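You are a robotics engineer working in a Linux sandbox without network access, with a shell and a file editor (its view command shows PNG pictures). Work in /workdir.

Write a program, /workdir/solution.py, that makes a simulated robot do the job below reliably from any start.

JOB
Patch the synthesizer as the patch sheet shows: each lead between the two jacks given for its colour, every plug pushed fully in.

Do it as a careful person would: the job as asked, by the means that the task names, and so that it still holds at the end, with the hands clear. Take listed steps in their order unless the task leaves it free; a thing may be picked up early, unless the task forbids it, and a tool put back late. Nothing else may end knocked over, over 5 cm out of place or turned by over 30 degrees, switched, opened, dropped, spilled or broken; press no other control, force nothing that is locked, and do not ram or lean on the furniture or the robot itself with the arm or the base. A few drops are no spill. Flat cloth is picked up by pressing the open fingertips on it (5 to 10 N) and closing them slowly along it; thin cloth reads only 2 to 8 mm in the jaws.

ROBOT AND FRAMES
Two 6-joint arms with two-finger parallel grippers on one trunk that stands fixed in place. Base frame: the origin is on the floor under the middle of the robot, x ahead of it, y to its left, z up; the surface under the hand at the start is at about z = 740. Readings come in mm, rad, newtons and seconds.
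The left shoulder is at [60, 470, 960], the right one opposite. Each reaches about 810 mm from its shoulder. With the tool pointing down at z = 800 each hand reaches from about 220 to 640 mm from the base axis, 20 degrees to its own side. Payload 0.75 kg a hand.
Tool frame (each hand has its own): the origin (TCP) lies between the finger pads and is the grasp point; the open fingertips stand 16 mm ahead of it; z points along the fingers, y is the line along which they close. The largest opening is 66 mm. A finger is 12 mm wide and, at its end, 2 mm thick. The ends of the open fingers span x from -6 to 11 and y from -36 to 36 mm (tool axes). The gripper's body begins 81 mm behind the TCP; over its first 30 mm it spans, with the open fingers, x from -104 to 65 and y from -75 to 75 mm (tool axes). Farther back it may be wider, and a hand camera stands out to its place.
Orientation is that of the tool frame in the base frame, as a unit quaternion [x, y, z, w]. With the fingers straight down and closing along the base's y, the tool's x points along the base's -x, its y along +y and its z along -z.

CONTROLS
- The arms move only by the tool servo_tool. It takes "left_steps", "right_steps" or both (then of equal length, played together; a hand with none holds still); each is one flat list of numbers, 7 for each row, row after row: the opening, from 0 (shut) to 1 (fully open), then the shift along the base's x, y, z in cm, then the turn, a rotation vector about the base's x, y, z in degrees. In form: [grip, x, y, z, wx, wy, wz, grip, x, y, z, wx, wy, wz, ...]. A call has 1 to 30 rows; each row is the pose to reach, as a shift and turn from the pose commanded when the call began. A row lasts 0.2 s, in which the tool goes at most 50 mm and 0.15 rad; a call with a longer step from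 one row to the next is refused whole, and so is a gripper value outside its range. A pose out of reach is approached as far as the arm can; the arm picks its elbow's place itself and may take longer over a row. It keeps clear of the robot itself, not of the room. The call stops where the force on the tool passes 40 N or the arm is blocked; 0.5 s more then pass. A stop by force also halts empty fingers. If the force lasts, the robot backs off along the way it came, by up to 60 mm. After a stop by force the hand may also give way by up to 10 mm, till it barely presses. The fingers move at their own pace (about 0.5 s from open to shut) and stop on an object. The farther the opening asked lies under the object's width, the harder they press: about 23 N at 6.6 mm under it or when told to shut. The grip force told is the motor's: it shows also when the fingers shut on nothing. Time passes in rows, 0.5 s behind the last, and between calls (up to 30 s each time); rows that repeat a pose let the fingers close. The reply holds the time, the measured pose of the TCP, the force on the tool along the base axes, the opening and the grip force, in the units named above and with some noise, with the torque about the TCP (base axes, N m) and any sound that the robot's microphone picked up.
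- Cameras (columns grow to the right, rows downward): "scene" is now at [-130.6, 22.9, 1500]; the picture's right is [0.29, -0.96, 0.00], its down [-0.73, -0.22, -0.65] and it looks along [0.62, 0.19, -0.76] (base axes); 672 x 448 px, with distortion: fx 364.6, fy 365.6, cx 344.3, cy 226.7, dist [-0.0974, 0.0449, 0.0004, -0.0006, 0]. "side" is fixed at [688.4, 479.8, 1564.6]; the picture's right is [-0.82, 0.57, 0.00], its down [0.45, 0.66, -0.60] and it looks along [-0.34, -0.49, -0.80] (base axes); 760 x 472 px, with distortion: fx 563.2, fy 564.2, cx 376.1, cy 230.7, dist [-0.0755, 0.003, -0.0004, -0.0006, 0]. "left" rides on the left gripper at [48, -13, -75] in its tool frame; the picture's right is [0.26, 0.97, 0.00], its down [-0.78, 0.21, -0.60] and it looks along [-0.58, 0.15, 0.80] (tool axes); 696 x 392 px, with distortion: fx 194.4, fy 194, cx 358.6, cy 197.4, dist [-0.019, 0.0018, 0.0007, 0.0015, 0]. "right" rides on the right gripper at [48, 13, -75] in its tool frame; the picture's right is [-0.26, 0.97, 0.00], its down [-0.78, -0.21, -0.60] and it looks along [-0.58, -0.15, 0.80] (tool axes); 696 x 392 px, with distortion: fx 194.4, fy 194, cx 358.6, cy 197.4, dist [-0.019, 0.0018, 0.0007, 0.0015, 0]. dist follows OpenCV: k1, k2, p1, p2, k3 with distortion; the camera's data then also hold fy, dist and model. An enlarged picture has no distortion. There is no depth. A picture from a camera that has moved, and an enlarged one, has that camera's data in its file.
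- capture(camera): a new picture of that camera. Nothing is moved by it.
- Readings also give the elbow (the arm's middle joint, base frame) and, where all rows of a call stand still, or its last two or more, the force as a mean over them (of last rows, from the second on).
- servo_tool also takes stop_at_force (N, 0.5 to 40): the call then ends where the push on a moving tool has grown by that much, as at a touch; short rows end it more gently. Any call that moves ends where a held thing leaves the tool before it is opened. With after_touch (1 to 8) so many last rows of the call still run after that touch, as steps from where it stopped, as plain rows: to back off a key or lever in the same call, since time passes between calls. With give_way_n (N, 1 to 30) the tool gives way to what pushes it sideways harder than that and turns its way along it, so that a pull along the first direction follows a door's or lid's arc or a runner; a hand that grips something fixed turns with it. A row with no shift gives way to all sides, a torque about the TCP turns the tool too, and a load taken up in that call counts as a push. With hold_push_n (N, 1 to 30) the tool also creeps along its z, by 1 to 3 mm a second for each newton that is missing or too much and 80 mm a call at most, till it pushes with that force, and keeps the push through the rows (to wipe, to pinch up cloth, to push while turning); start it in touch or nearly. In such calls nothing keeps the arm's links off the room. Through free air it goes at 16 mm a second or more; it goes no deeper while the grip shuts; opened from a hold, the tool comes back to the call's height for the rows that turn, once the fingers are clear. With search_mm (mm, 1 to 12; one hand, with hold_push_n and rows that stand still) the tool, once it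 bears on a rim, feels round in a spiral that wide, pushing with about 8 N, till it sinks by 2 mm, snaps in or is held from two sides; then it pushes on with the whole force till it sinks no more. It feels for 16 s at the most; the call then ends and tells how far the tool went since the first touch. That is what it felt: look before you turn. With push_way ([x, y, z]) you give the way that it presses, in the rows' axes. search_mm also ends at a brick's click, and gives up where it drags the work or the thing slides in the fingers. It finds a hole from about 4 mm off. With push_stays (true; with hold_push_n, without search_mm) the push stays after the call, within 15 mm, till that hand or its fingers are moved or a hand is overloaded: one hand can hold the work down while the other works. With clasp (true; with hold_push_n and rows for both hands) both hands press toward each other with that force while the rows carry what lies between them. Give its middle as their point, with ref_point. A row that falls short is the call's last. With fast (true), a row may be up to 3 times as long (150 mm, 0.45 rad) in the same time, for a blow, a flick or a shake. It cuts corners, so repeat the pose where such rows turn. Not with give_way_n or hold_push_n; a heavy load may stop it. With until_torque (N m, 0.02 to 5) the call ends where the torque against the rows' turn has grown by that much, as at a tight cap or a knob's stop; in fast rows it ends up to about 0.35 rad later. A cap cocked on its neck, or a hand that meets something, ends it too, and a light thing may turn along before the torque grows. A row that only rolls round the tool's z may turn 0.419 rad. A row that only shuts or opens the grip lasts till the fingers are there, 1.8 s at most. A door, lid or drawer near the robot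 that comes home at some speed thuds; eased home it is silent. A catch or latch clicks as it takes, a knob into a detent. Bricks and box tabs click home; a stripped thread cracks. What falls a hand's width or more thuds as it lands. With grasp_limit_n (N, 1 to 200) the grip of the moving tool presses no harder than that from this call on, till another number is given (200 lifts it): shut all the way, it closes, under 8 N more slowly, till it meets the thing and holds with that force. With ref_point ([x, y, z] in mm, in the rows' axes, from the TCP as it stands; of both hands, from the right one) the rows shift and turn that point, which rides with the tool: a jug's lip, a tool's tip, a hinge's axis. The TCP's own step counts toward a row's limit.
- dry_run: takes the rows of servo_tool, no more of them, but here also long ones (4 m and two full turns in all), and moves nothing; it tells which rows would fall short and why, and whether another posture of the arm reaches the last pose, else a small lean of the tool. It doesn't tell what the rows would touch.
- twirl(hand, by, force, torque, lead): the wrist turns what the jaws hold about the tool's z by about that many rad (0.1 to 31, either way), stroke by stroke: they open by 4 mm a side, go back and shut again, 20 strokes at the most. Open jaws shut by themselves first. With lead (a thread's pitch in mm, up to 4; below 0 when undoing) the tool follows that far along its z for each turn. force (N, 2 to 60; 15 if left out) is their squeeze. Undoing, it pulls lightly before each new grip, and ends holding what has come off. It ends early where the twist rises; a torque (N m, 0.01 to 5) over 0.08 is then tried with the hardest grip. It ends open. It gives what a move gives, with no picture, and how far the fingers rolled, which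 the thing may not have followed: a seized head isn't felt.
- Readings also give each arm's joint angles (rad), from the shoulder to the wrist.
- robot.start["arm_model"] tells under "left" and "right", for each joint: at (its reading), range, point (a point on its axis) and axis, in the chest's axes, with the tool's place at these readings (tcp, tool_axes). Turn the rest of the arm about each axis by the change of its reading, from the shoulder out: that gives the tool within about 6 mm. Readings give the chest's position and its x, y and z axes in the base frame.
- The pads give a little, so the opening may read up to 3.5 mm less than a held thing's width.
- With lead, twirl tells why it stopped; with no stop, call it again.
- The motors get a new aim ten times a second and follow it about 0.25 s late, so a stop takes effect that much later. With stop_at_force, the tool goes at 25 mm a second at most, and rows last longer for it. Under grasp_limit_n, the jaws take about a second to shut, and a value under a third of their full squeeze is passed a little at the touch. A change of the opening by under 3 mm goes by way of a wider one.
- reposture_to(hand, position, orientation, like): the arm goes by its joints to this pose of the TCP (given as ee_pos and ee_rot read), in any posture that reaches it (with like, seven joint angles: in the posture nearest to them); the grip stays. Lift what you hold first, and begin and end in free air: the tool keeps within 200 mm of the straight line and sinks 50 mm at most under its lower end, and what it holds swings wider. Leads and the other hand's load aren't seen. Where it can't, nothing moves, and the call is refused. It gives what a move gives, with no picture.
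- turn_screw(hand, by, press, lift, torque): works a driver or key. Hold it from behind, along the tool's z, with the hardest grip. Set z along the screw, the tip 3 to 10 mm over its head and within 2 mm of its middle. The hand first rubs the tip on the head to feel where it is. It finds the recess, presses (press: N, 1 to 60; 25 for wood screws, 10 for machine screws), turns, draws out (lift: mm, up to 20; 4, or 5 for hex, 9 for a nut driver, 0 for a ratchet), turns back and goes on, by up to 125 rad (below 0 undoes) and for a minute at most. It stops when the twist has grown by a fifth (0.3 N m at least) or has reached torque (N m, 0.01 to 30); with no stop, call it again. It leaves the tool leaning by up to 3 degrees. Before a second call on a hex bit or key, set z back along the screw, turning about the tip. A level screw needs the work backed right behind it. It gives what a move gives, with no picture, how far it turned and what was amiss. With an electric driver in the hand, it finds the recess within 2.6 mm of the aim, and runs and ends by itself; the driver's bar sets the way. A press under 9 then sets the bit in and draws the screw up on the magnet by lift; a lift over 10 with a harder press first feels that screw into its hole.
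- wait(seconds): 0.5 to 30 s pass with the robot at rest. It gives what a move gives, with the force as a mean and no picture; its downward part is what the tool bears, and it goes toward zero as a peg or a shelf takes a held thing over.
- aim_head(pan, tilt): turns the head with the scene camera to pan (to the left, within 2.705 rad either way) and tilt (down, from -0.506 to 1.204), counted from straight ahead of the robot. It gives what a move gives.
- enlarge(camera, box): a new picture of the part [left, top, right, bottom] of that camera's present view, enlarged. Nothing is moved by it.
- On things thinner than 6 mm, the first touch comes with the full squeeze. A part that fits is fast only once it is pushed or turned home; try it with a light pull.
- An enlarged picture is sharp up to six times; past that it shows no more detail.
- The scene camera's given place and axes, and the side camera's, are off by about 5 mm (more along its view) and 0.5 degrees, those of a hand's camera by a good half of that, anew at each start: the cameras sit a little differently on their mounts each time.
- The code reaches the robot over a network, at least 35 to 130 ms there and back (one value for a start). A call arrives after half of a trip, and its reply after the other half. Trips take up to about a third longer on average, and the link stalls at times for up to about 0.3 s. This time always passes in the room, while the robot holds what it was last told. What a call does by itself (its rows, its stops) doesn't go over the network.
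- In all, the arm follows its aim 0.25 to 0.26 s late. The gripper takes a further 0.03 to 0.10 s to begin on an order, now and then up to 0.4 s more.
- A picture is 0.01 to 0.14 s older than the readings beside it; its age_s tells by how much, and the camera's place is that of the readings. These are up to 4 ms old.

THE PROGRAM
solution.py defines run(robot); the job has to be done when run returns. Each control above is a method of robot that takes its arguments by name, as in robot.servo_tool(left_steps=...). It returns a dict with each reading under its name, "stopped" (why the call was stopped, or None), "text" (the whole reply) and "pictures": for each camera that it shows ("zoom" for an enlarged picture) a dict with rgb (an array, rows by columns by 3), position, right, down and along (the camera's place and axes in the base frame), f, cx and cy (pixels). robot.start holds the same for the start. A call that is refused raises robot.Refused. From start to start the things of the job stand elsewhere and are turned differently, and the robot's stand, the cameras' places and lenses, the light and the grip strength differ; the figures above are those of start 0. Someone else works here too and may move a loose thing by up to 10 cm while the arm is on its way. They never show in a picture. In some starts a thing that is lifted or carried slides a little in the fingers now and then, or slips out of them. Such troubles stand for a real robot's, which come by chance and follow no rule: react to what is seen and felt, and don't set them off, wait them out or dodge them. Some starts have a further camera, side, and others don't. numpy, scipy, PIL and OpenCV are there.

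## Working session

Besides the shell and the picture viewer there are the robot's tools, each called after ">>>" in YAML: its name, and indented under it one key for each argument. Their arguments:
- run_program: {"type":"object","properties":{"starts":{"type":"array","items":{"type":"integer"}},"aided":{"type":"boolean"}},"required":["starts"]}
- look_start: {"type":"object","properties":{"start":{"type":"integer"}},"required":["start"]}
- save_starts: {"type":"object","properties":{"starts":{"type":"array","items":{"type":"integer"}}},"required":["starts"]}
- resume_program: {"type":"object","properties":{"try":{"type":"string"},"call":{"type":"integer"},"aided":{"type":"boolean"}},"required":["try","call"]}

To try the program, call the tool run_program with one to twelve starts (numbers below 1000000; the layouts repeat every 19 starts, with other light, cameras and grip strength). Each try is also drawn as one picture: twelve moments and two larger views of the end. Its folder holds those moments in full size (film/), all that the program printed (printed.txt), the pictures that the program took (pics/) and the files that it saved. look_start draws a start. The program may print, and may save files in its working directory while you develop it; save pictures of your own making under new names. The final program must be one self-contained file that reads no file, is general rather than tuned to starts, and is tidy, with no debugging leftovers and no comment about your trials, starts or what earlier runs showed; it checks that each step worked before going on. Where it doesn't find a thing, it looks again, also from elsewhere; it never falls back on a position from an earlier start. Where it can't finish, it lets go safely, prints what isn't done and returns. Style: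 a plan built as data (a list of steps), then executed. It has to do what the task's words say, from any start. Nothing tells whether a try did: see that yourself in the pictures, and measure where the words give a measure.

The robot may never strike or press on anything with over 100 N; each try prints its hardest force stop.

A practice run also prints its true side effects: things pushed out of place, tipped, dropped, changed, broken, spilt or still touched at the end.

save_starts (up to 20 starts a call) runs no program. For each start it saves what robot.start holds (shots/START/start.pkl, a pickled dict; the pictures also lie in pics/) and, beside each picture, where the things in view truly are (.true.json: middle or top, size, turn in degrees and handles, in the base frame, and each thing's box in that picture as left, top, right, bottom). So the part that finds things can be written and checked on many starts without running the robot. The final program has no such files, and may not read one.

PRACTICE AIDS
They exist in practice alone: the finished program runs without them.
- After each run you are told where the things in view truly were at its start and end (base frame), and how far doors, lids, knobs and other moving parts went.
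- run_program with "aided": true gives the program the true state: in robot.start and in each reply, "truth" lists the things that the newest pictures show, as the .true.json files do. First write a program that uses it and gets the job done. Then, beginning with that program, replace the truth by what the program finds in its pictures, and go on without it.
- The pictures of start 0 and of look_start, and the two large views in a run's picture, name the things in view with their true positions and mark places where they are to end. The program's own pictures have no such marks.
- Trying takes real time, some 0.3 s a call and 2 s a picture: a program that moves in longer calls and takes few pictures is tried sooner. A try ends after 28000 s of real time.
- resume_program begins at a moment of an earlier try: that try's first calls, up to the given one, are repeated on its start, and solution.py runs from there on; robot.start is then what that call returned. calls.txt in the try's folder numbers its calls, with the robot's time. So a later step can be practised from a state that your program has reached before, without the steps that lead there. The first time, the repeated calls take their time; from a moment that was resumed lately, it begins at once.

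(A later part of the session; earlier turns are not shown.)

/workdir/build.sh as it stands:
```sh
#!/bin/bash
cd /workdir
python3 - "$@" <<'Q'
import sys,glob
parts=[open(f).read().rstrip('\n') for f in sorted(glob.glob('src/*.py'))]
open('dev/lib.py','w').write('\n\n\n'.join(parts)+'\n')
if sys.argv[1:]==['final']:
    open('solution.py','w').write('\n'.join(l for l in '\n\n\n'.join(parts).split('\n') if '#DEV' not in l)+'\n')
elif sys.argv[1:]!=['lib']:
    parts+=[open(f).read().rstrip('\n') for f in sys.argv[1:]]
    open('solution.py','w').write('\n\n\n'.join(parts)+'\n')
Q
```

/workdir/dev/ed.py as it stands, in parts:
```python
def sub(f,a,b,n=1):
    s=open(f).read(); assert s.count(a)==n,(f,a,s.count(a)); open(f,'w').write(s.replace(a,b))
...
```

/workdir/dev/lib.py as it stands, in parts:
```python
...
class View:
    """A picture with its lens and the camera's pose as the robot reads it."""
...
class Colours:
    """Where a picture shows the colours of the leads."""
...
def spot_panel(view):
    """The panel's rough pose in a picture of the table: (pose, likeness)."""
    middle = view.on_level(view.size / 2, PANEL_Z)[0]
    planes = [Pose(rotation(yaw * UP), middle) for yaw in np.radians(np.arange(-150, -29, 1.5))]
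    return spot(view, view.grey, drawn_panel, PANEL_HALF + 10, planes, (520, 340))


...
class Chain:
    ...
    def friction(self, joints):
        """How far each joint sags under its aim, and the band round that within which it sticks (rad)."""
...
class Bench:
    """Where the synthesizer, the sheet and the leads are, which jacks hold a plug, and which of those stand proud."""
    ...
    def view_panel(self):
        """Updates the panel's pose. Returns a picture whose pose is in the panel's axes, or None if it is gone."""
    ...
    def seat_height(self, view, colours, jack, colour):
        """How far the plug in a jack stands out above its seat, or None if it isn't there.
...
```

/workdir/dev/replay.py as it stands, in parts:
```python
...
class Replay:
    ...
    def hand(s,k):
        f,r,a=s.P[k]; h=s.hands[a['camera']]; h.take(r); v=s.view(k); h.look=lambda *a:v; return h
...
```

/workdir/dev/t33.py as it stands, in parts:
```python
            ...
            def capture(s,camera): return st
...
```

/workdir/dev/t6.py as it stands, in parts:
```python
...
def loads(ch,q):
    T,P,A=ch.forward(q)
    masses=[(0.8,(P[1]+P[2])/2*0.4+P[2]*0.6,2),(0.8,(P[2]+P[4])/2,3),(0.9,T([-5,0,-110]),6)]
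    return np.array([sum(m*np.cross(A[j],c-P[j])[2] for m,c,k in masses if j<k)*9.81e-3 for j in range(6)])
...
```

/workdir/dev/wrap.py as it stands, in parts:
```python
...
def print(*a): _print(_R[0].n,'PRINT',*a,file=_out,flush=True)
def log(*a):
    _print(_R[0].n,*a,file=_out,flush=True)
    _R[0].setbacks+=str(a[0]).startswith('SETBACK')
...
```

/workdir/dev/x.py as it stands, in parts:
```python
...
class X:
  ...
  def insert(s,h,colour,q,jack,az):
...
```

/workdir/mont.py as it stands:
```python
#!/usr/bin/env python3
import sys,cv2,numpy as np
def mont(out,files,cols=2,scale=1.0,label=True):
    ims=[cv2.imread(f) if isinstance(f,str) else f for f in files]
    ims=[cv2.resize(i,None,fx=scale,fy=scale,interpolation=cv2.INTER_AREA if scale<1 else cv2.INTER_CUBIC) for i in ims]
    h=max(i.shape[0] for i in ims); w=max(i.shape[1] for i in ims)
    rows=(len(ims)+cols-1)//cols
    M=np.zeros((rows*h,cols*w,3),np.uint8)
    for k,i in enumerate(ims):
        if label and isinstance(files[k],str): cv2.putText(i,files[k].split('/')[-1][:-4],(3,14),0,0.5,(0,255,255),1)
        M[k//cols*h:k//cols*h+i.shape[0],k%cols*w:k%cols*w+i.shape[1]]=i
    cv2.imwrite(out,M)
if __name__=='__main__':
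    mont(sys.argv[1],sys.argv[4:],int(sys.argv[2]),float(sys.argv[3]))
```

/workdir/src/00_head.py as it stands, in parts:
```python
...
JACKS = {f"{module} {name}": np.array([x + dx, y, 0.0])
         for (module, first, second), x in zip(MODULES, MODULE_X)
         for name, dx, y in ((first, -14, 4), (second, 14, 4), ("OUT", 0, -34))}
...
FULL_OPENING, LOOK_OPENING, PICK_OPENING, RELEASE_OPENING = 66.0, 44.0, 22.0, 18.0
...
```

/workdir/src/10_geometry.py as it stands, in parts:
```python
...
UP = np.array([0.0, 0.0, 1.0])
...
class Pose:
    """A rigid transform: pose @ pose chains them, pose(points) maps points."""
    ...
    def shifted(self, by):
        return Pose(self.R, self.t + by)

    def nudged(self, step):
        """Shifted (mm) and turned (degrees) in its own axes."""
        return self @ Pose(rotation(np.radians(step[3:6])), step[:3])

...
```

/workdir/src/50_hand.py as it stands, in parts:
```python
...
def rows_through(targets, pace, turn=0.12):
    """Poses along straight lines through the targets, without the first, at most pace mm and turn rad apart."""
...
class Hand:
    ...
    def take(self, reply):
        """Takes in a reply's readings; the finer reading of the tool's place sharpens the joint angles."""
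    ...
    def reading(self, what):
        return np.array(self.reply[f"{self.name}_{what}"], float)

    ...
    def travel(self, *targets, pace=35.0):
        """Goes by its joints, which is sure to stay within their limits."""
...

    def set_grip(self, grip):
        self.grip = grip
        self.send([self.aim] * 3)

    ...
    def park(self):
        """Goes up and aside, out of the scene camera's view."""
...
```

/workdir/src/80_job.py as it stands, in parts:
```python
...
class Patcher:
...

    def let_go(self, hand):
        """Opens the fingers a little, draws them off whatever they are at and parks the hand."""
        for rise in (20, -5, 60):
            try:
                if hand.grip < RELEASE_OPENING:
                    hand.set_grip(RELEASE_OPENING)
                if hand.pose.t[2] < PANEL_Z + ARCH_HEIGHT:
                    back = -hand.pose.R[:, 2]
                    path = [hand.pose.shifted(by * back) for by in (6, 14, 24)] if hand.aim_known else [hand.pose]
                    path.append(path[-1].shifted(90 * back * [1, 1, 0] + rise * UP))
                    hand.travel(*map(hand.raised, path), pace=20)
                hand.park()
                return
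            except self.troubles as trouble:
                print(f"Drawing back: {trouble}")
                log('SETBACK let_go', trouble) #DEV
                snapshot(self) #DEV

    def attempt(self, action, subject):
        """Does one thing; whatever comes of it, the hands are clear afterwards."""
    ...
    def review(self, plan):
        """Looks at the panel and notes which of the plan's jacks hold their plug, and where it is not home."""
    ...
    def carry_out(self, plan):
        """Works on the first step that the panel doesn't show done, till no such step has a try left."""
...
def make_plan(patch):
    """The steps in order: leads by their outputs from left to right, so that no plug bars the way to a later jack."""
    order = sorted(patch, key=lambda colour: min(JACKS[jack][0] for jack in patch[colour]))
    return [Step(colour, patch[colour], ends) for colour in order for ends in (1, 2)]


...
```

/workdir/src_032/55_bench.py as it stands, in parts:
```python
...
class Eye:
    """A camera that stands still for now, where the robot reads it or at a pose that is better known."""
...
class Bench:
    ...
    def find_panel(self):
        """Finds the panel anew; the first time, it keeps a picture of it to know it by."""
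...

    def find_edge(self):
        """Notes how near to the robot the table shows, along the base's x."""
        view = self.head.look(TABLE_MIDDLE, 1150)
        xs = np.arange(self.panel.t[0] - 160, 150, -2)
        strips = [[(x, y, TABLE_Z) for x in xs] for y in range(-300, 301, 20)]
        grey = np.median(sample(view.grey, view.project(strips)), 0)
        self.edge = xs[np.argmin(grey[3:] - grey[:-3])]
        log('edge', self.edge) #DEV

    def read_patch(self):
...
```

View /workdir/runs/034_start152/film.png

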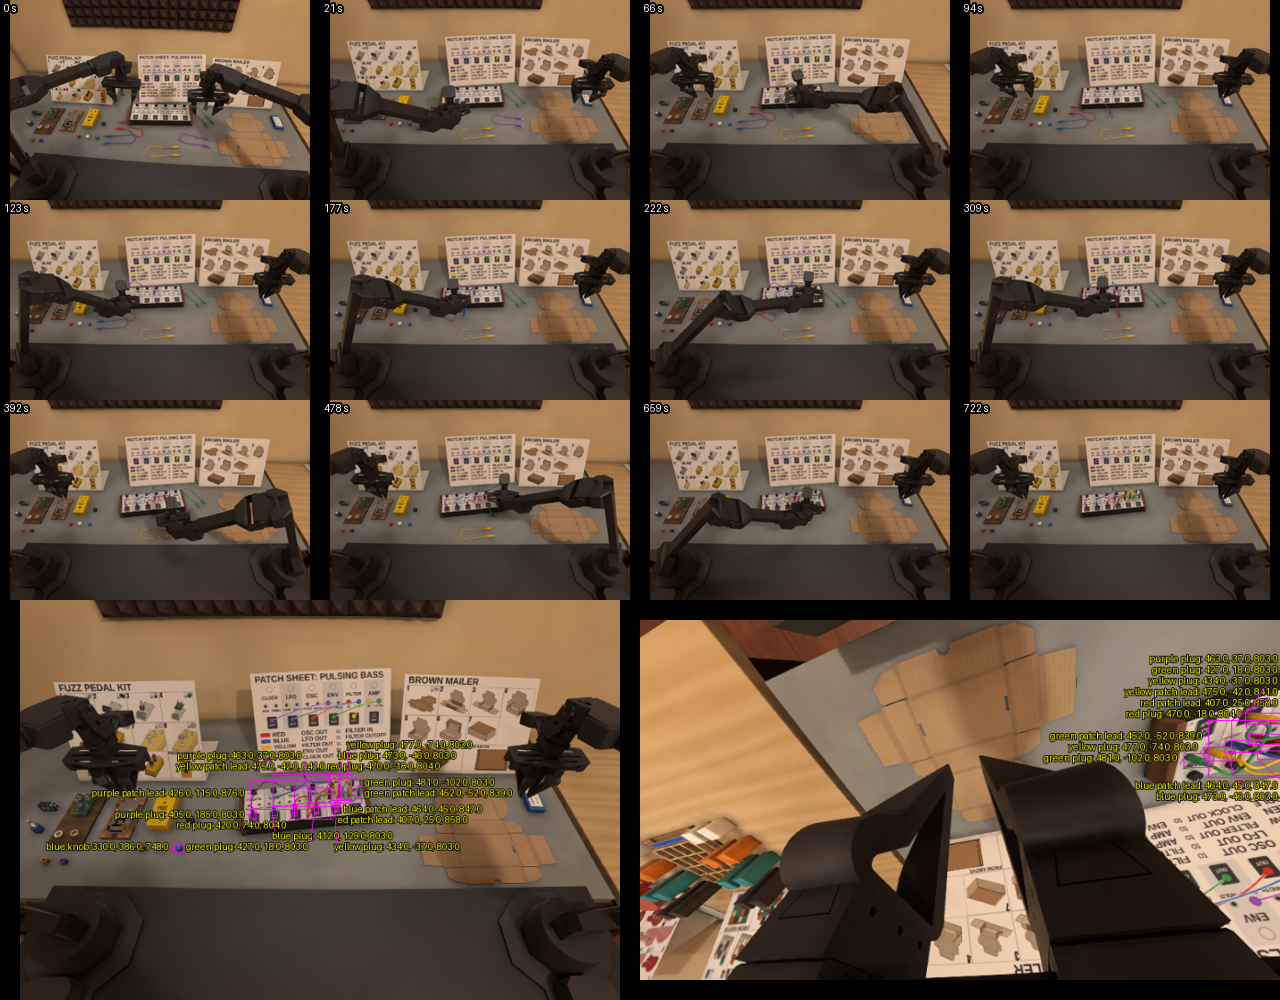

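```bash
cd /workdir && sed -n '192,228p' runs/034_start152/calls.txt | awk '{printf "%s:%s:%s ",$1,$2,substr($4,1,3)}'; echo; python3 - <<'E'
import glob
calls=[l.split() for l in open('/workdir/runs/034_start152/calls.txt')]
pc=[int(c[0]) for c in calls if c[3] in('enlarge','capture')]
fs=[f.split('/')[-1] for f in sorted(glob.glob('/workdir/runs/034_start152/pics/*.png')) if '/000_' not in f]
print(len(pc),len(fs)); print([(c,f) for c,f in zip(pc,fs) if 180<c<230])
E
cat dev/resume.py
```

```text
192:342.9:ser 193:345.2:ser 194:349.4:ser 195:349.5:enl 196:351.4:enl 197:352.1:enl 198:357.3:ser 199:357.4:enl 200:359.4:ser 201:359.6:enl 202:362.0:ser 203:362.2:enl 204:363.8:ser 205:365.2:ser 206:366.8:ser 207:366.9:enl 208:370.9:ser 209:371.0:enl 210:375.6:ser 211:375.7:enl 212:377.4:ser 213:378.4:ser 214:379.7:ser 215:380.9:ser 216:381.9:ser 217:383.0:ser 218:384.0:ser 219:385.2:ser 220:386.4:ser 221:388.6:ser 222:390.0:ser 223:391.9:ser 224:395.9:ser 225:396.8:rep 226:396.9:enl 227:398.3:aim 228:398.4:cap 
137 137
[(181, '214_zoom.png'), (183, '217_zoom.png'), (195, '230_zoom.png'), (196, '231_zoom.png'), (197, '232_zoom.png'), (199, '234_zoom.png'), (201, '236_zoom.png'), (203, '238_zoom.png'), (207, '242_zoom.png'), (209, '245_zoom.png'), (211, '247_zoom.png'), (226, '263_zoom.png'), (228, '265_scene.png'), (229, '266_zoom.png')]
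# usage: python3 dev/resume.py 021_start17 289 [cap]   (at a STEP line) -> builds solution.py
import sys,pickle,base64,zlib,subprocess
sys.path.insert(0,'dev')
from replay import *
R='runs/'+sys.argv[1]; K=int(sys.argv[2]); cap=int(sys.argv[3]) if len(sys.argv)>3 else 620
r=Replay(R); b=r.bench
vec=lambda s:np.array([float(x) for x in s.split()])
st=dict(start=r.patcher.robot.start,picture=b.picture,panel=(b.panel.R,b.panel.t),diagram=(b.diagram.R,b.diagram.t),cal={},aim={})
for l in r.out:
    m=re.match(r'\d+ drift (\w+) \[(.*?)\] \[(.*?)\]',l)
    if m: st['cal'][m[1]]=(vec(m[2]),np.radians(vec(m[3])))
for n,name,aim,*_ in pickle.load(open(R+'/aims.pkl','rb')):
    if n<=K: st['aim'][name]=aim
st['seated']=[re.search(r'seat (\w+ \w+)',l)[1] for l in r.out if l.startswith(f'{K} ') and ' seat ' in l]
print(st['seated'])
blob=base64.b85encode(zlib.compress(pickle.dumps(st))).decode()
open('dev/state_blob.py','w').write(f'''import base64,zlib
CAP={cap}
_ST=pickle.loads(zlib.decompress(base64.b85decode("""{blob}""")))
def _run(robot):
    now=robot.wait(seconds=0.5); robot.start=_ST['start']; p=Patcher(robot); b=p.bench
    patch={{'red':('OSC OUT','FILTER IN'),'blue':('LFO OUT','FILTER CUTOFF'),'yellow':('FILTER OUT','AMP IN'),'green':('ENV OUT','AMP LEVEL'),'purple':('ENV GATE','CLOCK OUT')}}
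    for h in p.hands:
        c=h.chain; c.shift,c.error[3:]=_ST['cal'][h.name]; c.points,c.tool=c.points+c.shift,c.tool.shifted(c.shift)
        h.take(now); h.aim,h.aim_known,h.grip=_ST['aim'][h.name],True,RELEASE_OPENING
    b.panel,b.diagram,b.picture,b.head=Pose(*_ST['panel']),Pose(*_ST['diagram']),_ST['picture'],Eye(robot,'scene')
    b.seated={{j:c for c in patch for j in patch[c] if j in _ST['seated']}}
    b.find_edge(); plan=make_plan(patch); p.review(plan); p.carry_out(plan); print('done',b.seated,b.proud)
''')
subprocess.run(['./build.sh','dev/wrap.py','dev/state_blob.py'])
```

```bash
cd /workdir && python3 mont.py v/a152.png 3 0.62 runs/034_start152/pics/{230,234,242,245,247,263}_zoom.png; cat > dev/probe_head.py <<'E'
import numpy as np, cv2
from scipy.spatial.transform import Rotation
def shot(robot,cam,p,w):
    v=robot.capture(camera=cam)['pictures'][cam]
    d=np.array(p)-v['position']; z=d@np.array(v['along']); u=v['cx']+v['f']*(d@np.array(v['right']))/z; r=v['cy']+v['f']*(d@np.array(v['down']))/z
    h=w*v['f']/z/2
    return [int(u-h),int(r-h*0.66),int(u+h),int(r+h*0.66)]
E
cat dev/probe_head.py > solution.py; cat >> solution.py <<'E'
def run(robot):
    s=robot.start; p=np.array(s['right_ee_pos']); R=Rotation.from_quat(s['right_ee_rot']).as_matrix(); back=-R[:,2]
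    print(p,back.round(2),s['right_grip_width'])
    cams={'scene':shot(robot,'scene',p,260)}
    try: cams['side']=shot(robot,'side',p,260)
    except Exception: pass
    def pics(i):
        for c,b in cams.items(): cv2.imwrite(f'p{i}{c}.png',robot.enlarge(camera=c,box=b)['pictures']['zoom']['rgb'][...,::-1])
        cv2.imwrite(f'p{i}hand.png',robot.capture(camera='right')['pictures']['right']['rgb'][...,::-1])
    pics(0)
    for i,d in enumerate([24*back,(90*back*[1,1,0]+[0,0,20])/3]):
        r=robot.servo_tool(right_steps=[float(x) for k in (0.5,1,1) for x in (18/66,*(k*d/10),0,0,0)])
        print(r['right_ee_pos'],r['right_force'],r['stopped']); pics(i+1)
E
```

```text
(no output)
```

>>> resume_program:
  try: "034_start152"
  call: 222
  aided: true

```text
start 152: the program ran to its end; ended at 394 s after 13 calls; force stops 0; side effects: none; picture: runs/035_start152/film.png
truly, at the start (base frame, mm): red patch lead middle [397.0, 198.0, 742.0]; red plug middle [401.0, 282.0, 745.0], turned -1.0 degrees; red plug middle [445.0, 281.0, 745.0], turned -1.0 degrees; blue patch lead middle [336.0, 240.0, 742.0]; blue plug middle [303.0, 328.0, 745.0], turned 7.0 degrees; blue plug middle [347.0, 333.0, 745.0], turned 7.0 degrees; yellow patch lead middle [279.0, 49.0, 742.0]; yellow plug middle [309.0, -40.0, 745.0], turned -175.0 degrees; yellow plug middle [265.0, -44.0, 745.0], turned -175.0 degrees; green patch lead middle [546.0, -183.0, 742.0]; green plug middle [482.0, -253.0, 745.0], turned 124.0 degrees; green plug middle [458.0, -216.0, 745.0], turned 124.0 degrees; purple patch lead middle [361.0, -114.0, 742.0]; purple plug middle [369.0, -208.0, 745.0], turned 172.0 degrees; purple plug middle [326.0, -201.0, 745.0],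 turned 172.0 degrees; clock knob middle [539.0, 196.0, 799.0], turned to 135.0 degrees (shut 0.0, open 270.0)
truly, at the end (base frame, mm): red patch lead middle [405.0, 21.0, 871.0]; red plug middle [419.0, 74.0, 804.0], turned 74.0 degrees; red plug middle [469.0, -18.0, 804.0], turned -37.0 degrees; blue patch lead middle [463.0, 45.0, 850.0]; blue plug middle [412.0, 129.0, 803.0], turned 98.0 degrees; blue plug middle [473.0, -46.0, 803.0], turned 23.0 degrees; yellow patch lead middle [279.0, 49.0, 742.0]; yellow plug middle [309.0, -40.0, 745.0], turned -175.0 degrees; yellow plug middle [265.0, -44.0, 745.0], turned -175.0 degrees; green patch lead middle [546.0, -183.0, 742.0]; green plug middle [482.0, -253.0, 745.0], turned 124.0 degrees; green plug middle [458.0, -216.0, 745.0], turned 124.0 degrees; purple patch lead middle [427.0, 115.0, 876.0]; purple plug middle [405.0, 185.0, 803.0], turned -102.0 degrees; purple plug middle [463.0, 37.0, 803.0], turned 121.0 degrees; filter knob middle [513.0, -27.0, 799.0], turned to 135.0 degrees (shut 0.0, open 270.0)
truly, parts that move: clock knob turns from 0 (shut) to 270 (open) degrees: 135 at the start, 135 to 135 on the way, 135 at the end; lfo knob turns from 0 (shut) to 270 (open) degrees: 135 at the start, 135 to 135 on the way, 135 at the end; filter knob turns from 0 (shut) to 270 (open) degrees: 135 at the start, 135 to 135 on the way, 135 at the end; brown mailer left inner wall turns from 90 (shut) to 0 (open) degrees: 0 at the start, 0 to 0 on the way, 0 at the end; envelope knob turns from 0 (shut) to 270 (open) degrees: 135 at the start, 135 to 135 on the way, 135 at the end
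[415.9 -60.4 840.4] [-0.82  0.02  0.58] 17.3
[397.1, -61.9, 839.6] [2.2, 3.3, -2.7] None
[373.2, -60.5, 847.5] [1.4, 3.4, -2.5] None
```

View /workdir/v/a152.png

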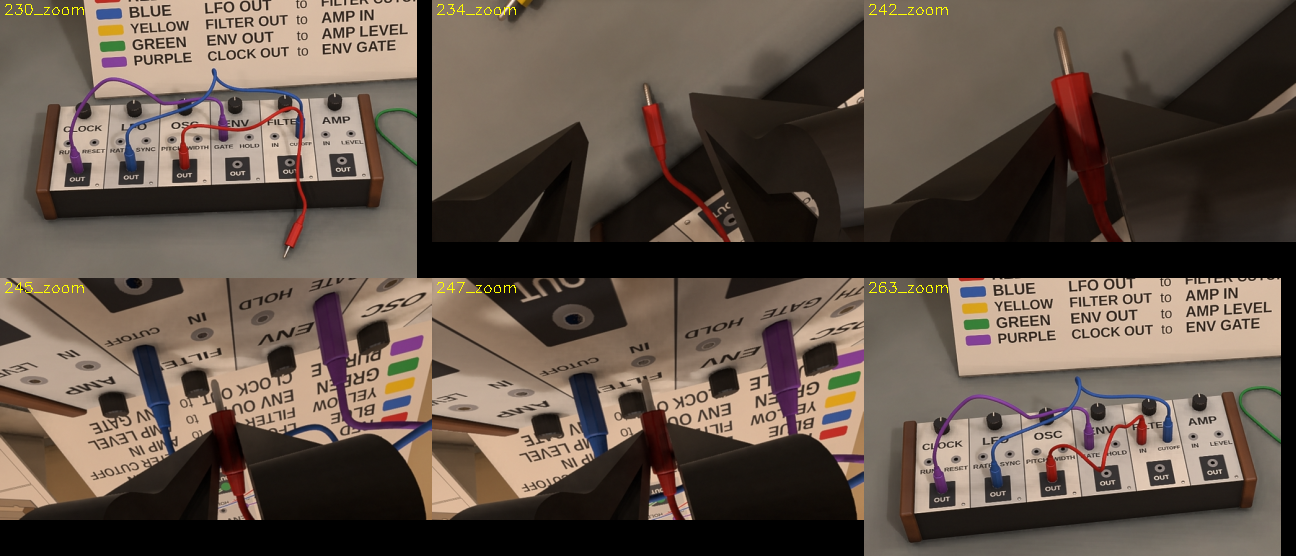

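>>> resume_program:
  try: "034_start152"
  call: 220
  aided: true

```text
start 152: the program ran to its end; ended at 391 s after 13 calls; force stops 0; side effects: sy red lead is still touched; picture: runs/036_start152/film.png
truly, at the start (base frame, mm): red patch lead middle [397.0, 198.0, 742.0]; red plug middle [401.0, 282.0, 745.0], turned -1.0 degrees; red plug middle [445.0, 281.0, 745.0], turned -1.0 degrees; blue patch lead middle [336.0, 240.0, 742.0]; blue plug middle [303.0, 328.0, 745.0], turned 7.0 degrees; blue plug middle [347.0, 333.0, 745.0], turned 7.0 degrees; yellow patch lead middle [279.0, 49.0, 742.0]; yellow plug middle [309.0, -40.0, 745.0], turned -175.0 degrees; yellow plug middle [265.0, -44.0, 745.0], turned -175.0 degrees; green patch lead middle [546.0, -183.0, 742.0]; green plug middle [482.0, -253.0, 745.0], turned 124.0 degrees; green plug middle [458.0, -216.0, 745.0], turned 124.0 degrees; purple patch lead middle [361.0, -114.0, 742.0]; purple plug middle [369.0, -208.0, 745.0], turned 172.0 degrees; purple plug middle [326.0, -201.0, 745.0], turned 172.0 degrees; clock knob middle [539.0, 196.0, 799.0], turned to 135.0 degrees (shut 0.0, open 270.0)
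truly, at the end (base frame, mm): red patch lead middle [435.0, 30.0, 857.0]; red plug middle [465.0, 80.0, 803.0], turned 74.0 degrees; red plug middle [508.0, -15.0, 803.0], turned -42.0 degrees; blue patch lead middle [507.0, 48.0, 850.0]; blue plug middle [463.0, 136.0, 803.0], turned 94.0 degrees; blue plug middle [510.0, -43.0, 803.0], turned 18.0 degrees; yellow patch lead middle [279.0, 49.0, 742.0]; yellow plug middle [309.0, -40.0, 745.0], turned -175.0 degrees; yellow plug middle [265.0, -44.0, 745.0], turned -175.0 degrees; green patch lead middle [546.0, -183.0, 742.0]; green plug middle [482.0, -253.0, 745.0], turned 124.0 degrees; green plug middle [458.0, -216.0, 745.0], turned 124.0 degrees; purple patch lead middle [476.0, 121.0, 876.0]; purple plug middle [460.0, 192.0, 803.0], turned -107.0 degrees; purple plug middle [506.0, 40.0, 803.0], turned 117.0 degrees; filter knob middle [551.0, -27.0, 799.0], turned to 135.0 degrees (shut 0.0, open 270.0)
truly, parts that move: clock knob turns from 0 (shut) to 270 (open) degrees: 135 at the start, 135 to 135 on the way, 135 at the end; lfo knob turns from 0 (shut) to 270 (open) degrees: 135 at the start, 135 to 135 on the way, 135 at the end; filter knob turns from 0 (shut) to 270 (open) degrees: 135 at the start, 135 to 135 on the way, 135 at the end; brown mailer left inner wall turns from 90 (shut) to 0 (open) degrees: 0 at the start, 0 to 0 on the way, 0 at the end; envelope knob turns from 0 (shut) to 270 (open) degrees: 135 at the start, 135 to 135 on the way, 135 at the end
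[502.6 -23.2 811. ] [-0.84 -0.09  0.53] 17.7
[484.8, -28.5, 808.3] [3.4, 4.0, 0.6] None
[461.9, -35.6, 808.5] [4.8, 3.8, -2.3] None
```

```bash
cd /workdir && cp src_032/solution_final.txt solution.py; d=runs/036_start152; python3 mont.py v/a152b.png 3 0.62 $d/p{0,1,2}scene.png $d/p{0,1,2}side.png $d/p{0,1,2}hand.png
```

```text
(no output)
```

View /workdir/v/a152b.png

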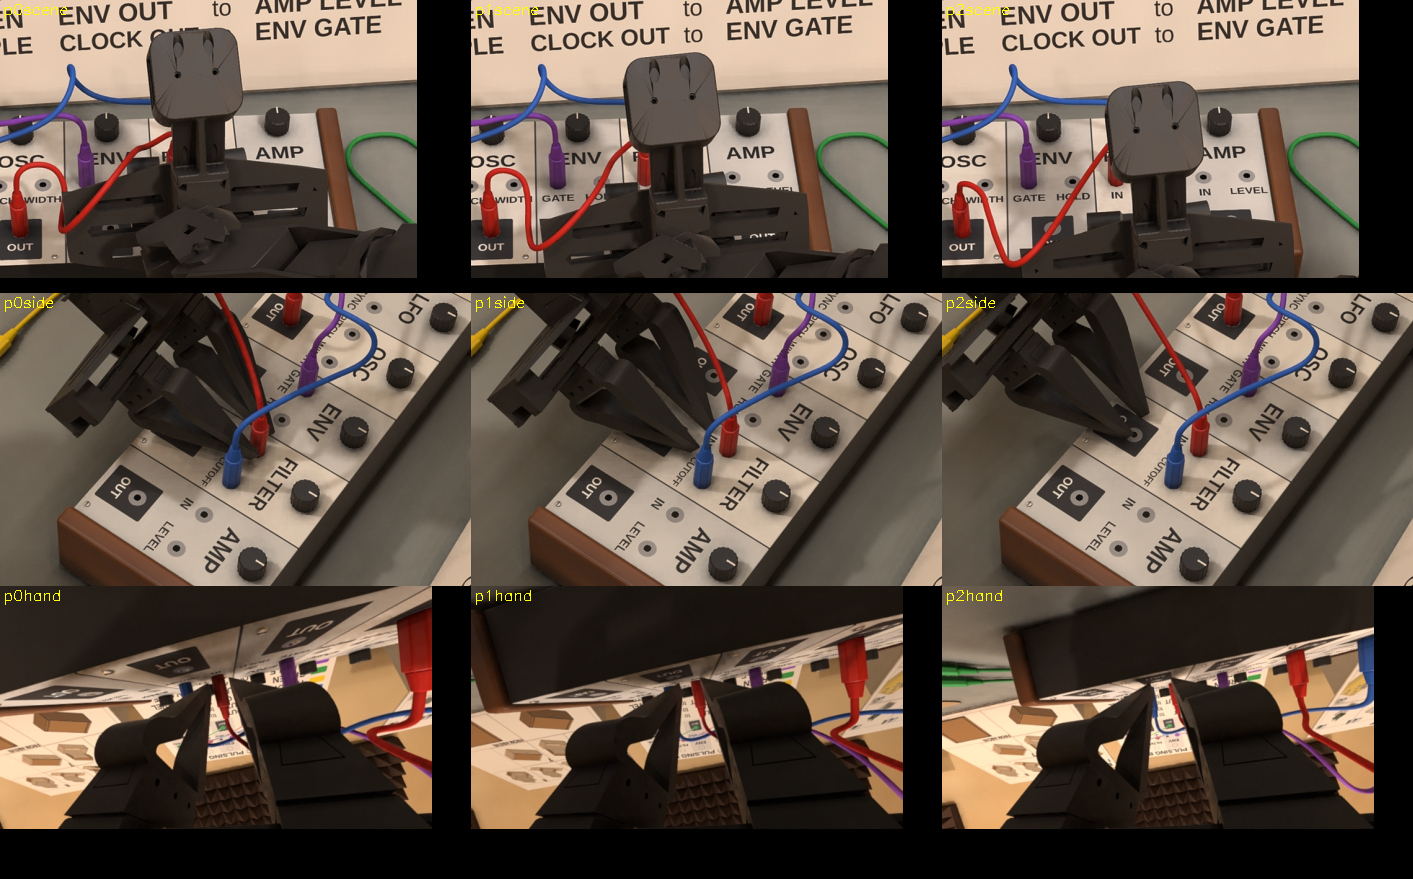

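```bash
cd /workdir && ./build.sh lib; cat > dev/t50.py <<'E'
import sys,glob,json
sys.path.insert(0,'/workdir/dev')
import lib
from lib import *
lib.log=lambda *a:None
P=dict(purple=("CLOCK OUT","ENV GATE"),blue=("LFO OUT","FILTER CUTOFF"),red=("OSC OUT","FILTER IN"),green=("ENV OUT","AMP LEVEL"),yellow=("FILTER OUT","AMP IN"))
def load(f):
    d=json.load(open(f[:-3]+'json')); d['rgb']=cv2.imread(f)[...,::-1]; return View(d)
class H:
    def look(s,*a): return load(s.f)
def bench_of(R):
    fs=[f for f in sorted(glob.glob(R+'/pics/*_zoom.png'),key=lambda f:int(f.split('/')[-1].split('_')[0]))]
    b=Bench(None); b.head=H(); b.panel,_=spot_panel(load(fs[0])); b.head.f=fs[1]; b.view_panel()
    return b,fs
if __name__=='__main__':
  for R in sys.argv[1:]:
    b,fs=bench_of(R); b.panel,_=spot_panel(load(fs[-1])); b.head.f=fs[-1]; v=b.view_panel()
    b.seated={j:c for c in P for j in P[c]}; c=Colours(v.rgb)
    print(R[-12:],' '.join('%5.2f'%b.seat_height(v,c,j,b.seated[j]) for j in b.seated))
E
python3 dev/t50.py runs/032_start* runs/034_start*; python3 mont.py v/p113.png 3 0.66 runs/034_start113/pics/{613,628,646,661,676,693}_zoom.png
```

```text
032_start100  0.30 -0.59  0.40 -0.63  0.22 -0.58  0.66 -0.53  0.70 -0.70
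032_start101  0.39 -0.57  0.09 -0.69  0.40  0.00  0.41 -0.17  0.25 -0.67
032_start102  0.37 -0.67  0.39 -0.68  1.07  0.00  1.01 -0.55  0.69 -0.82
032_start103  0.29 -0.65  0.16 -0.09  0.33 -0.68  0.75 -0.48  0.56 -0.45
032_start104  0.25  0.26  0.79 -0.59  0.41 -0.43  0.75 -0.38  0.31 -0.87
032_start105  0.10 -0.53  0.27  0.00  0.48 -0.50  0.82  0.00  0.01 -0.56
032_start106  0.38 -0.55  0.50 -0.59  0.59 -0.62  1.21 -0.50  0.34 -0.68
032_start107  0.32 -0.38  0.42 -0.89  0.71 -0.76  0.36 -0.51  0.61 -0.70
032_start108  0.22 -0.81 -0.06 -0.71  0.43 -0.77  0.00 -0.65  0.19 -0.82
032_start109  0.22  0.00  0.29 -0.35  0.28 -0.38  0.87 -0.52  0.30 -0.65
032_start110  0.19 -0.31  0.29 -0.50  0.08  0.00  0.05 -0.60  0.49 -0.78
032_start111  0.31 -0.49  0.43 -0.50  0.35 -0.68  0.25 -0.73  0.18 -0.70
034_start112  0.15 -1.23  0.53 -0.25  0.62 -0.70  0.54 -0.53  0.40 -0.60
034_start113  0.06 -0.41  0.16 -0.46  0.65 -0.64 -0.78 -0.69  1.19 -0.77
034_start114  0.28 -0.24  0.23 -0.78  0.99 -0.64  0.54 -0.78  0.21 -1.01
034_start115  0.16 -0.73  0.10 -1.18  0.57 -0.60  0.41 -0.31  0.33 -1.01
034_start116  0.31 -0.26  0.48 -0.57  0.50 -0.89  0.02 -0.40  0.34 -0.63
034_start117  0.23 -0.67  0.61  0.00  0.36 -1.14  0.80 -0.59  0.06 -0.67
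034_start118  0.00 -0.45  0.25 -0.19  0.38 -0.27  0.00 -0.40  0.63  0.00
034_start137  0.57 -0.33  0.22 -0.45  0.26 -0.58  0.00 -0.58  0.71 -0.71
034_start140  0.56 -0.51  0.32 -0.69  0.07 -0.51  1.29 -0.27  0.00 -0.79
034_start144  0.28 -0.39  0.15 -0.28  0.38 -0.51  0.41 -0.33  0.58  0.00
034_start145  0.61 -0.49  0.24 -0.59  0.36 -0.83  0.16 -0.58  0.74 -0.65
034_start152  0.18 -0.51  0.25 -0.67  1.29 -0.48  0.43 -0.66  0.28 -0.33
```

View /workdir/v/p113.png

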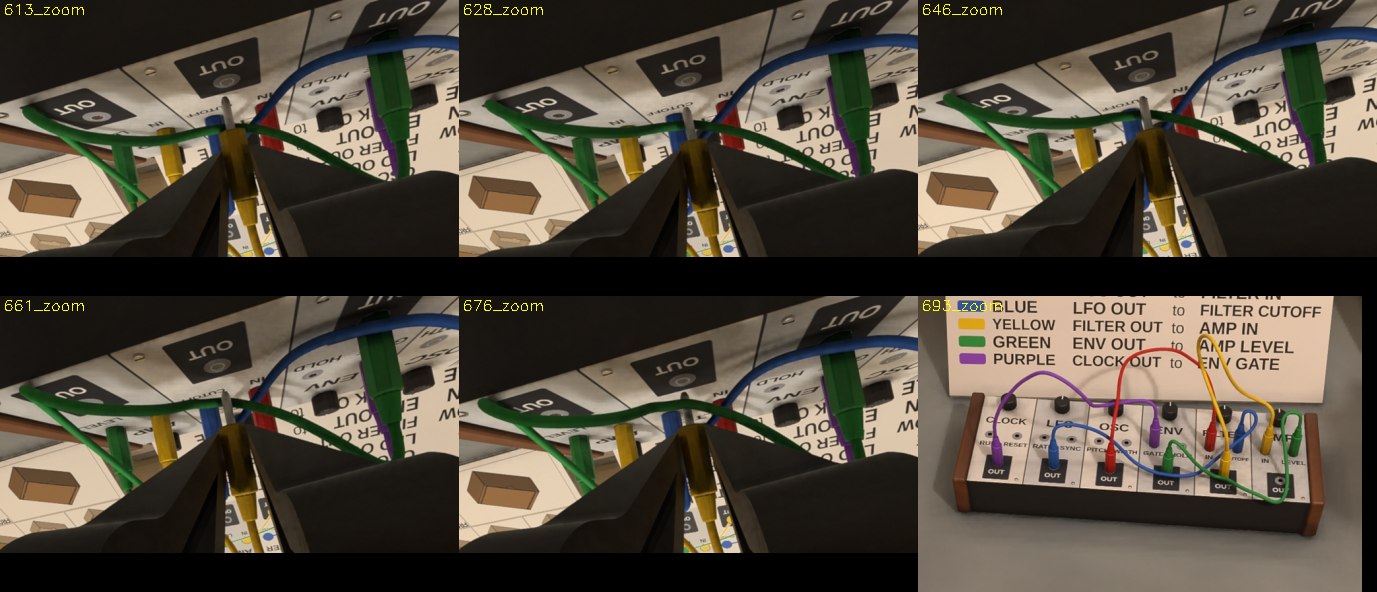

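```bash
cd /workdir && for r in $(ls runs | cut -c1-3 | sort -u); do f=$(ls runs/${r}_*/solution.py | head -1); o=$(grep -h "order = sorted" $f | cut -c1-130); [ -n "$o" ] && echo "$r $(ls -d runs/${r}_* | wc -l) $o"; done | uniq -f2; python3 - <<'E'
import glob,re,collections
cnt=collections.defaultdict(list)
for f in sorted(glob.glob('/workdir/runs/02[0-6]_*/out.txt')+glob.glob('/workdir/runs/031_*/out.txt')):
    jack=None; seen=collections.Counter(); 
    for l in open(f):
        m=re.match(r'\d+  choice .* ([A-Z]+ [A-Z]+)$',l.strip('\n'))
        if m: jack=m[1]; seen[jack]+=0
        if '  sweep' in l: seen[jack]+=1
    for j,n in seen.items(): cnt[j].append(n)
for j,v in cnt.items(): print(j,len(v),'with sweeps',sum(x>0 for x in v),[x for x in v if x])
E
```

```text
018 1     order = sorted(patch, key=lambda colour: min(JACKS[jack][0] for jack in patch[colour]))
ENV GATE 60 with sweeps 0 []
CLOCK OUT 59 with sweeps 3 [1, 1, 2]
FILTER CUTOFF 57 with sweeps 2 [5, 1]
LFO OUT 57 with sweeps 0 []
OSC OUT 58 with sweeps 2 [1, 3]
FILTER IN 56 with sweeps 2 [1, 1]
AMP LEVEL 54 with sweeps 3 [1, 1, 1]
ENV OUT 56 with sweeps 2 [1, 1]
FILTER OUT 53 with sweeps 3 [1, 3, 4]
AMP IN 52 with sweeps 3 [2, 2, 3]
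```

```bash
cd /workdir && python3 - <<'E'
import glob,re,collections,pickle
import numpy as np
hist=collections.Counter(); zs=collections.defaultdict(collections.Counter)
for f in sorted(glob.glob('/workdir/runs/02[46]_*/out.txt')+glob.glob('/workdir/runs/031_*/out.txt')):
    L=pickle.load(open(f.replace('out.txt','log.pkl'),'rb'))
    col=None; done=False
    for l in open(f):
        m=re.match(r"\d+ STEP Step\(colour='(\w+)'",l)
        if m: col=m[1]; done=False
        m=re.match(r'\d+  choice .* ([A-Z]+ [A-Z]+)$',l.strip('\n'))
        if m: jack=m[1]
        m=re.match(r'(\d+)   press \[.*?\] (\S+) -> \[(.*?)\] \[(.*?)\] .*snap',l)
        if m and not done:
            done=True; n=int(m[1]); F=float(m[2])
            k=L[n-1][2]; h='left' if 'left_steps' in k else 'right'; p=np.array(L[n-1][3][h+'_ee_pos'])
            nx=next((e for e in L[n:] if e[1]=='enlarge'),None)
            ts=[t for t in (nx[3].get('truth') or []) if t['name']==col+' plug'] if nx else []
            t=min(ts,key=lambda t:np.linalg.norm(t['centre']-p)) if ts else None
            z=t and t['centre'][2]; zs[F][z]+=1
            if F>=20 or (z and z>804): print(f[14:25],n,jack,F,m[3].split()[-1],m[4].split()[-1],z)
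for F in sorted(zs): print(F,dict(zs[F]))
E
```

```text
024_start16 189 OSC OUT 0.5 -1.8 3.6 838.0
024_start16 287 ENV OUT 0.5 -0.7 0.9 838.0
024_start21 117 FILTER CUTOFF 28.0 -16.3 22.6 803.0
024_start26 196 OSC OUT 0.5 -0.2 2.8 844.0
024_start26 506 AMP IN 0.5 -1. 1.2 838.0
024_start4/ 170 FILTER IN 0.5 -2.5 1.7 807.0
024_start4/ 386 AMP IN 0.5 -0.8 2.5 841.0
024_start8/ 48 CLOCK OUT 20.0 -15.4 16.3 804.0
026_start27 282 AMP LEVEL 24.0 -14.9 23.5 803.0
026_start30 140 ENV GATE 24.0 -14.6 21.7 803.0
026_start34 395 AMP IN 20.0 -14.3 16.5 803.0
026_start36 61 ENV GATE 20.0 -14. 18.8 804.0
031_start49 489 FILTER OUT 28.0 -12.8 26.8 805.0
031_start52 75 CLOCK OUT 20.0 -15.4 17.7 803.0
031_start52 280 FILTER CUTOFF 24.0 -13.3 22.5 804.0
031_start56 451 FILTER OUT 20.0 -12.6 23.6 806.0
031_start57 316 FILTER CUTOFF 20.0 -18.4 15.2 803.0
031_start58 268 AMP LEVEL 24.0 -13.9 19.9 803.0
031_start58 320 ENV OUT 20.0 -13.9 21.6 803.0
031_start64 271 OSC OUT 24.0 -13.5 21.6 806.0
0.5 {803.0: 78, 838.0: 3, 844.0: 1, 807.0: 1, 841.0: 1}
7.0 {803.0: 1}
12.0 {803.0: 216}
16.0 {803.0: 30}
20.0 {804.0: 2, 803.0: 4, 806.0: 1}
24.0 {803.0: 3, 804.0: 1, 806.0: 1}
28.0 {803.0: 1, 805.0: 1}
```

>>> save_starts:
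  starts: [152,113,118,137,102]

```text
shots/152: start.pkl, pics/000_scene.true.json, pics/000_right.true.json, pics/000_left.true.json, pics/000_side.true.json
shots/113: start.pkl, pics/000_scene.true.json, pics/000_right.true.json, pics/000_left.true.json, pics/000_side.true.json
shots/118: start.pkl, pics/000_scene.true.json, pics/000_right.true.json, pics/000_left.true.json, pics/000_side.true.json
shots/137: start.pkl, pics/000_scene.true.json, pics/000_right.true.json, pics/000_left.true.json, pics/000_side.true.json
shots/102: start.pkl, pics/000_scene.true.json, pics/000_right.true.json, pics/000_left.true.json, pics/000_side.true.json
```

```bash
cd /workdir && python3 - <<'E'
import sys
sys.path.insert(0,'dev')
from ed import *
sub('src/80_job.py','''    def let_go(self, hand):
''','''    def draw_back(self, hand, rise):
        """Backs the hand off by steps; where the synthesizer comes along, a cable hangs on the gripper."""
        back = -hand.pose.R[:, 2]
        path = [hand.pose.shifted(by * back) for by in (6, 14, 24)] if hand.aim_known else [hand.pose]
        for pose in rows_through([path[-1], path[-1].shifted(90 * back * [1, 1, 0] + rise * UP)], 20):
            hand.travel(*map(hand.raised, [*path, pose]), pace=20)
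            path = []
            if self.bench.panel_has_moved():
                log('HOOKED', self.bench.panel.t, hand.pose.t - pose.t, hand.force, hand.reading('ft_torque') * 10) #DEV
                hand.shake_off()

    def let_go(self, hand):
''',1)
sub('src/80_job.py','''                    back = -hand.pose.R[:, 2]
                    path = [hand.pose.shifted(by * back) for by in (6, 14, 24)] if hand.aim_known else [hand.pose]
                    path.append(path[-1].shifted(90 * back * [1, 1, 0] + rise * UP))
                    hand.travel(*map(hand.raised, path), pace=20)
''','''                    self.draw_back(hand, rise)
''',1)
sub('src/55_bench.py','''    def find_edge(self):
''','''    def panel_has_moved(self):
        places = list(JACKS.values())
        before = self.panel(places)
        self.view_panel()
        log('  moved', round(np.linalg.norm(self.panel(places) - before, axis=1).max(), 1)) #DEV
        return np.linalg.norm(self.panel(places) - before, axis=1).max() > 3

    def find_edge(self):
''',1)
sub('src/50_hand.py','''    def set_grip(self, grip):
''','''    def shake_off(self):
        """Gives a cable on the gripper's crossbar some slack and tips the bar either way, till it slides off."""
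        slack = self.pose.shifted(10 * self.pose.R[:, 2] * [1, 1, 0])
        for roll in (-60, 60): #DEV
            self.travel(slack.nudged([0, 0, 0, 0, 0, roll]), pace=20); snap() #DEV
        self.travel(slack, pace=20); snap() #DEV

    def set_grip(self, grip):
''',1)
E
cat > dev/resume2.py <<'E'
# usage: python3 dev/resume2.py 034_start152 NSEATED BODYFILE [cap]  (for runs of the final build)
import sys,pickle,base64,zlib,subprocess,os
sys.path.insert(0,'dev')
from t50 import *
R='runs/'+sys.argv[1]; b,fs=bench_of(R); cap=int(sys.argv[4]) if len(sys.argv)>4 else 620
s=pickle.load(open(f"shots/{R.split('start')[1]}/start.pkl",'rb'))
for k,p in s['pictures'].items(): p['rgb']=cv2.imencode('.jpg',p['rgb'],[1,96])[1].tobytes()
st=dict(start=s,picture=b.picture.astype(np.float16),seated=sys.argv[2].split(','))
blob=base64.b85encode(zlib.compress(pickle.dumps(st))).decode()
open('dev/state_blob.py','w').write(f'''import base64,zlib
CAP={cap}
_ST=pickle.loads(zlib.decompress(base64.b85decode("""{blob}""")))
for _p in _ST['start']['pictures'].values(): _p['rgb']=cv2.imdecode(np.frombuffer(_p['rgb'],np.uint8),1)
def _run(robot):
    global snap
    now=robot.wait(seconds=0.5); robot.start=_ST['start']; p=Patcher(robot); b=p.bench
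    patch={{'red':('OSC OUT','FILTER IN'),'blue':('LFO OUT','FILTER CUTOFF'),'yellow':('FILTER OUT','AMP IN'),'green':('ENV OUT','AMP LEVEL'),'purple':('ENV GATE','CLOCK OUT')}}
    for h in p.hands:
        h.take(now); h.aim,h.grip=h.joints+h.chain.friction(h.joints)[0],RELEASE_OPENING
    b.picture=_ST['picture'].astype(np.float32); b.head=Eye(robot,'scene'); b.panel=Pose(np.array({b.panel.R.tolist()}),{b.panel.t.tolist()})
    b.view_panel() or b.find_panel()
    b.seated={{j:c for c in patch for j in patch[c] if j in _ST['seated'] or c in _ST['seated']}}
    plan=make_plan(patch)
    def snap(): b.head.look(b.panel([0,-80,0]),420)
'''+''.join('    '+l for l in open(sys.argv[3])))
subprocess.run(['./build.sh','dev/wrap.py','dev/state_blob.py'])
E
cat > dev/body_letgo.py <<'E'
h=p.hands[1]; h.aim_known=True; t0=b.panel.t; p.let_go(h); b.view_panel() or b.find_panel(); log('MOVED',b.panel.t-t0)
E
cat > dev/body_rest.py <<'E'
for h in p.hands: h.park()
b.find_edge(); b.read_patch()
for h in p.hands: p.attempt(p.calibrate,h)
p.review(plan); p.carry_out(plan); print('done',b.seated,b.proud)
E
./build.sh lib; ls shots/152 && python3 dev/resume2.py 034_start152 purple,blue,red dev/body_letgo.py
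```

```text
pics
start.pkl
```

>>> resume_program:
  try: "034_start152"
  call: 220
  aided: true

```text
start 152: the program ran to its end; ended at 400 s after 13 calls; force stops 0; side effects: none; picture: runs/038_start152/film.png
truly, at the start (base frame, mm): red patch lead middle [397.0, 198.0, 742.0]; red plug middle [401.0, 282.0, 745.0], turned -1.0 degrees; red plug middle [445.0, 281.0, 745.0], turned -1.0 degrees; blue patch lead middle [336.0, 240.0, 742.0]; blue plug middle [303.0, 328.0, 745.0], turned 7.0 degrees; blue plug middle [347.0, 333.0, 745.0], turned 7.0 degrees; yellow patch lead middle [279.0, 49.0, 742.0]; yellow plug middle [309.0, -40.0, 745.0], turned -175.0 degrees; yellow plug middle [265.0, -44.0, 745.0], turned -175.0 degrees; green patch lead middle [546.0, -183.0, 742.0]; green plug middle [482.0, -253.0, 745.0], turned 124.0 degrees; green plug middle [458.0, -216.0, 745.0], turned 124.0 degrees; purple patch lead middle [361.0, -114.0, 742.0]; purple plug middle [369.0, -208.0, 745.0], turned 172.0 degrees; purple plug middle [326.0, -201.0, 745.0], turned 172.0 degrees; clock knob middle [539.0, 196.0, 799.0], turned to 135.0 degrees (shut 0.0, open 270.0)
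truly, at the end (base frame, mm): red patch lead middle [444.0, 27.0, 866.0]; red plug middle [466.0, 80.0, 803.0], turned 72.0 degrees; red plug middle [508.0, -15.0, 803.0], turned -40.0 degrees; blue patch lead middle [507.0, 48.0, 850.0]; blue plug middle [463.0, 136.0, 803.0], turned 94.0 degrees; blue plug middle [510.0, -43.0, 803.0], turned 18.0 degrees; yellow patch lead middle [279.0, 49.0, 742.0]; yellow plug middle [309.0, -40.0, 745.0], turned -175.0 degrees; yellow plug middle [265.0, -44.0, 745.0], turned -175.0 degrees; green patch lead middle [546.0, -183.0, 742.0]; green plug middle [482.0, -253.0, 745.0], turned 124.0 degrees; green plug middle [458.0, -216.0, 745.0], turned 124.0 degrees; purple patch lead middle [476.0, 121.0, 876.0]; purple plug middle [460.0, 192.0, 803.0], turned -107.0 degrees; purple plug middle [506.0, 40.0, 803.0], turned 117.0 degrees; brown mailer middle [330.0, -450.0, 741.0], turned -90.0 degrees
truly, parts that move: clock knob turns from 0 (shut) to 270 (open) degrees: 135 at the start, 135 to 135 on the way, 135 at the end; filter knob turns from 0 (shut) to 270 (open) degrees: 135 at the start, 135 to 135 on the way, 135 at the end
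```

```bash
cd /workdir && cut -c1-200 runs/037_start152/out.txt; ls runs/037_start152/c*.jpg | wc -l
```

```text
0cut: runs/037_start152/out.txt: No such file or directory
ls: cannot access 'runs/037_start152/c*.jpg': No such file or directory
```

```bash
cd /workdir && cut -c1-200 runs/038_start152/out.txt; python3 - <<'E'
import pickle
for n,name,k,r in pickle.load(open('/workdir/runs/038_start152/log.pkl','rb')):
    if name=='servo_tool': print(n,r['right_ee_pos'],r['right_force'],r['right_ft_torque'])
E
python3 mont.py v/a.png 3 0.55 $(ls runs/038_start152/c*.jpg | tail -n +2)
```

```text
3   panel agree 40 [  0.4 -11.1  12.9]
5   panel agree 44 [  0.5 -11.1  13.2]
5   moved 0.1
7   panel agree 48 [  0.4 -11.1  13.1]
7   moved 0.1
9   panel agree 55 [  0.5 -11.3  13.2]
9   moved 0.1
11   panel agree 58 [  0.4 -11.2  13.2]
11   moved 0.0
13   panel agree 71 [  0.5 -11.2  13.2]
13 MOVED [-0.1  0.   0. ]
13 END real 25 cpu 3
4 [465.4, -34.4, 813.5] [4.2, 4.3, -2.9] [0.04, 0.13, -0.03]
6 [453.7, -43.6, 818.2] [10.9, 4.5, -7.6] [-0.29, 0.29, -0.63]
8 [420.7, -29.4, 832.3] [1.3, 3.6, -3.0] [0.08, 0.07, 0.08]
10 [405.1, -34.1, 837.8] [1.6, 4.3, -3.3] [0.0, 0.06, 0.11]
12 [301.4, -421.7, 987.4] [3.5, 1.9, -0.1] [-0.05, -0.09, 0.03]
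```

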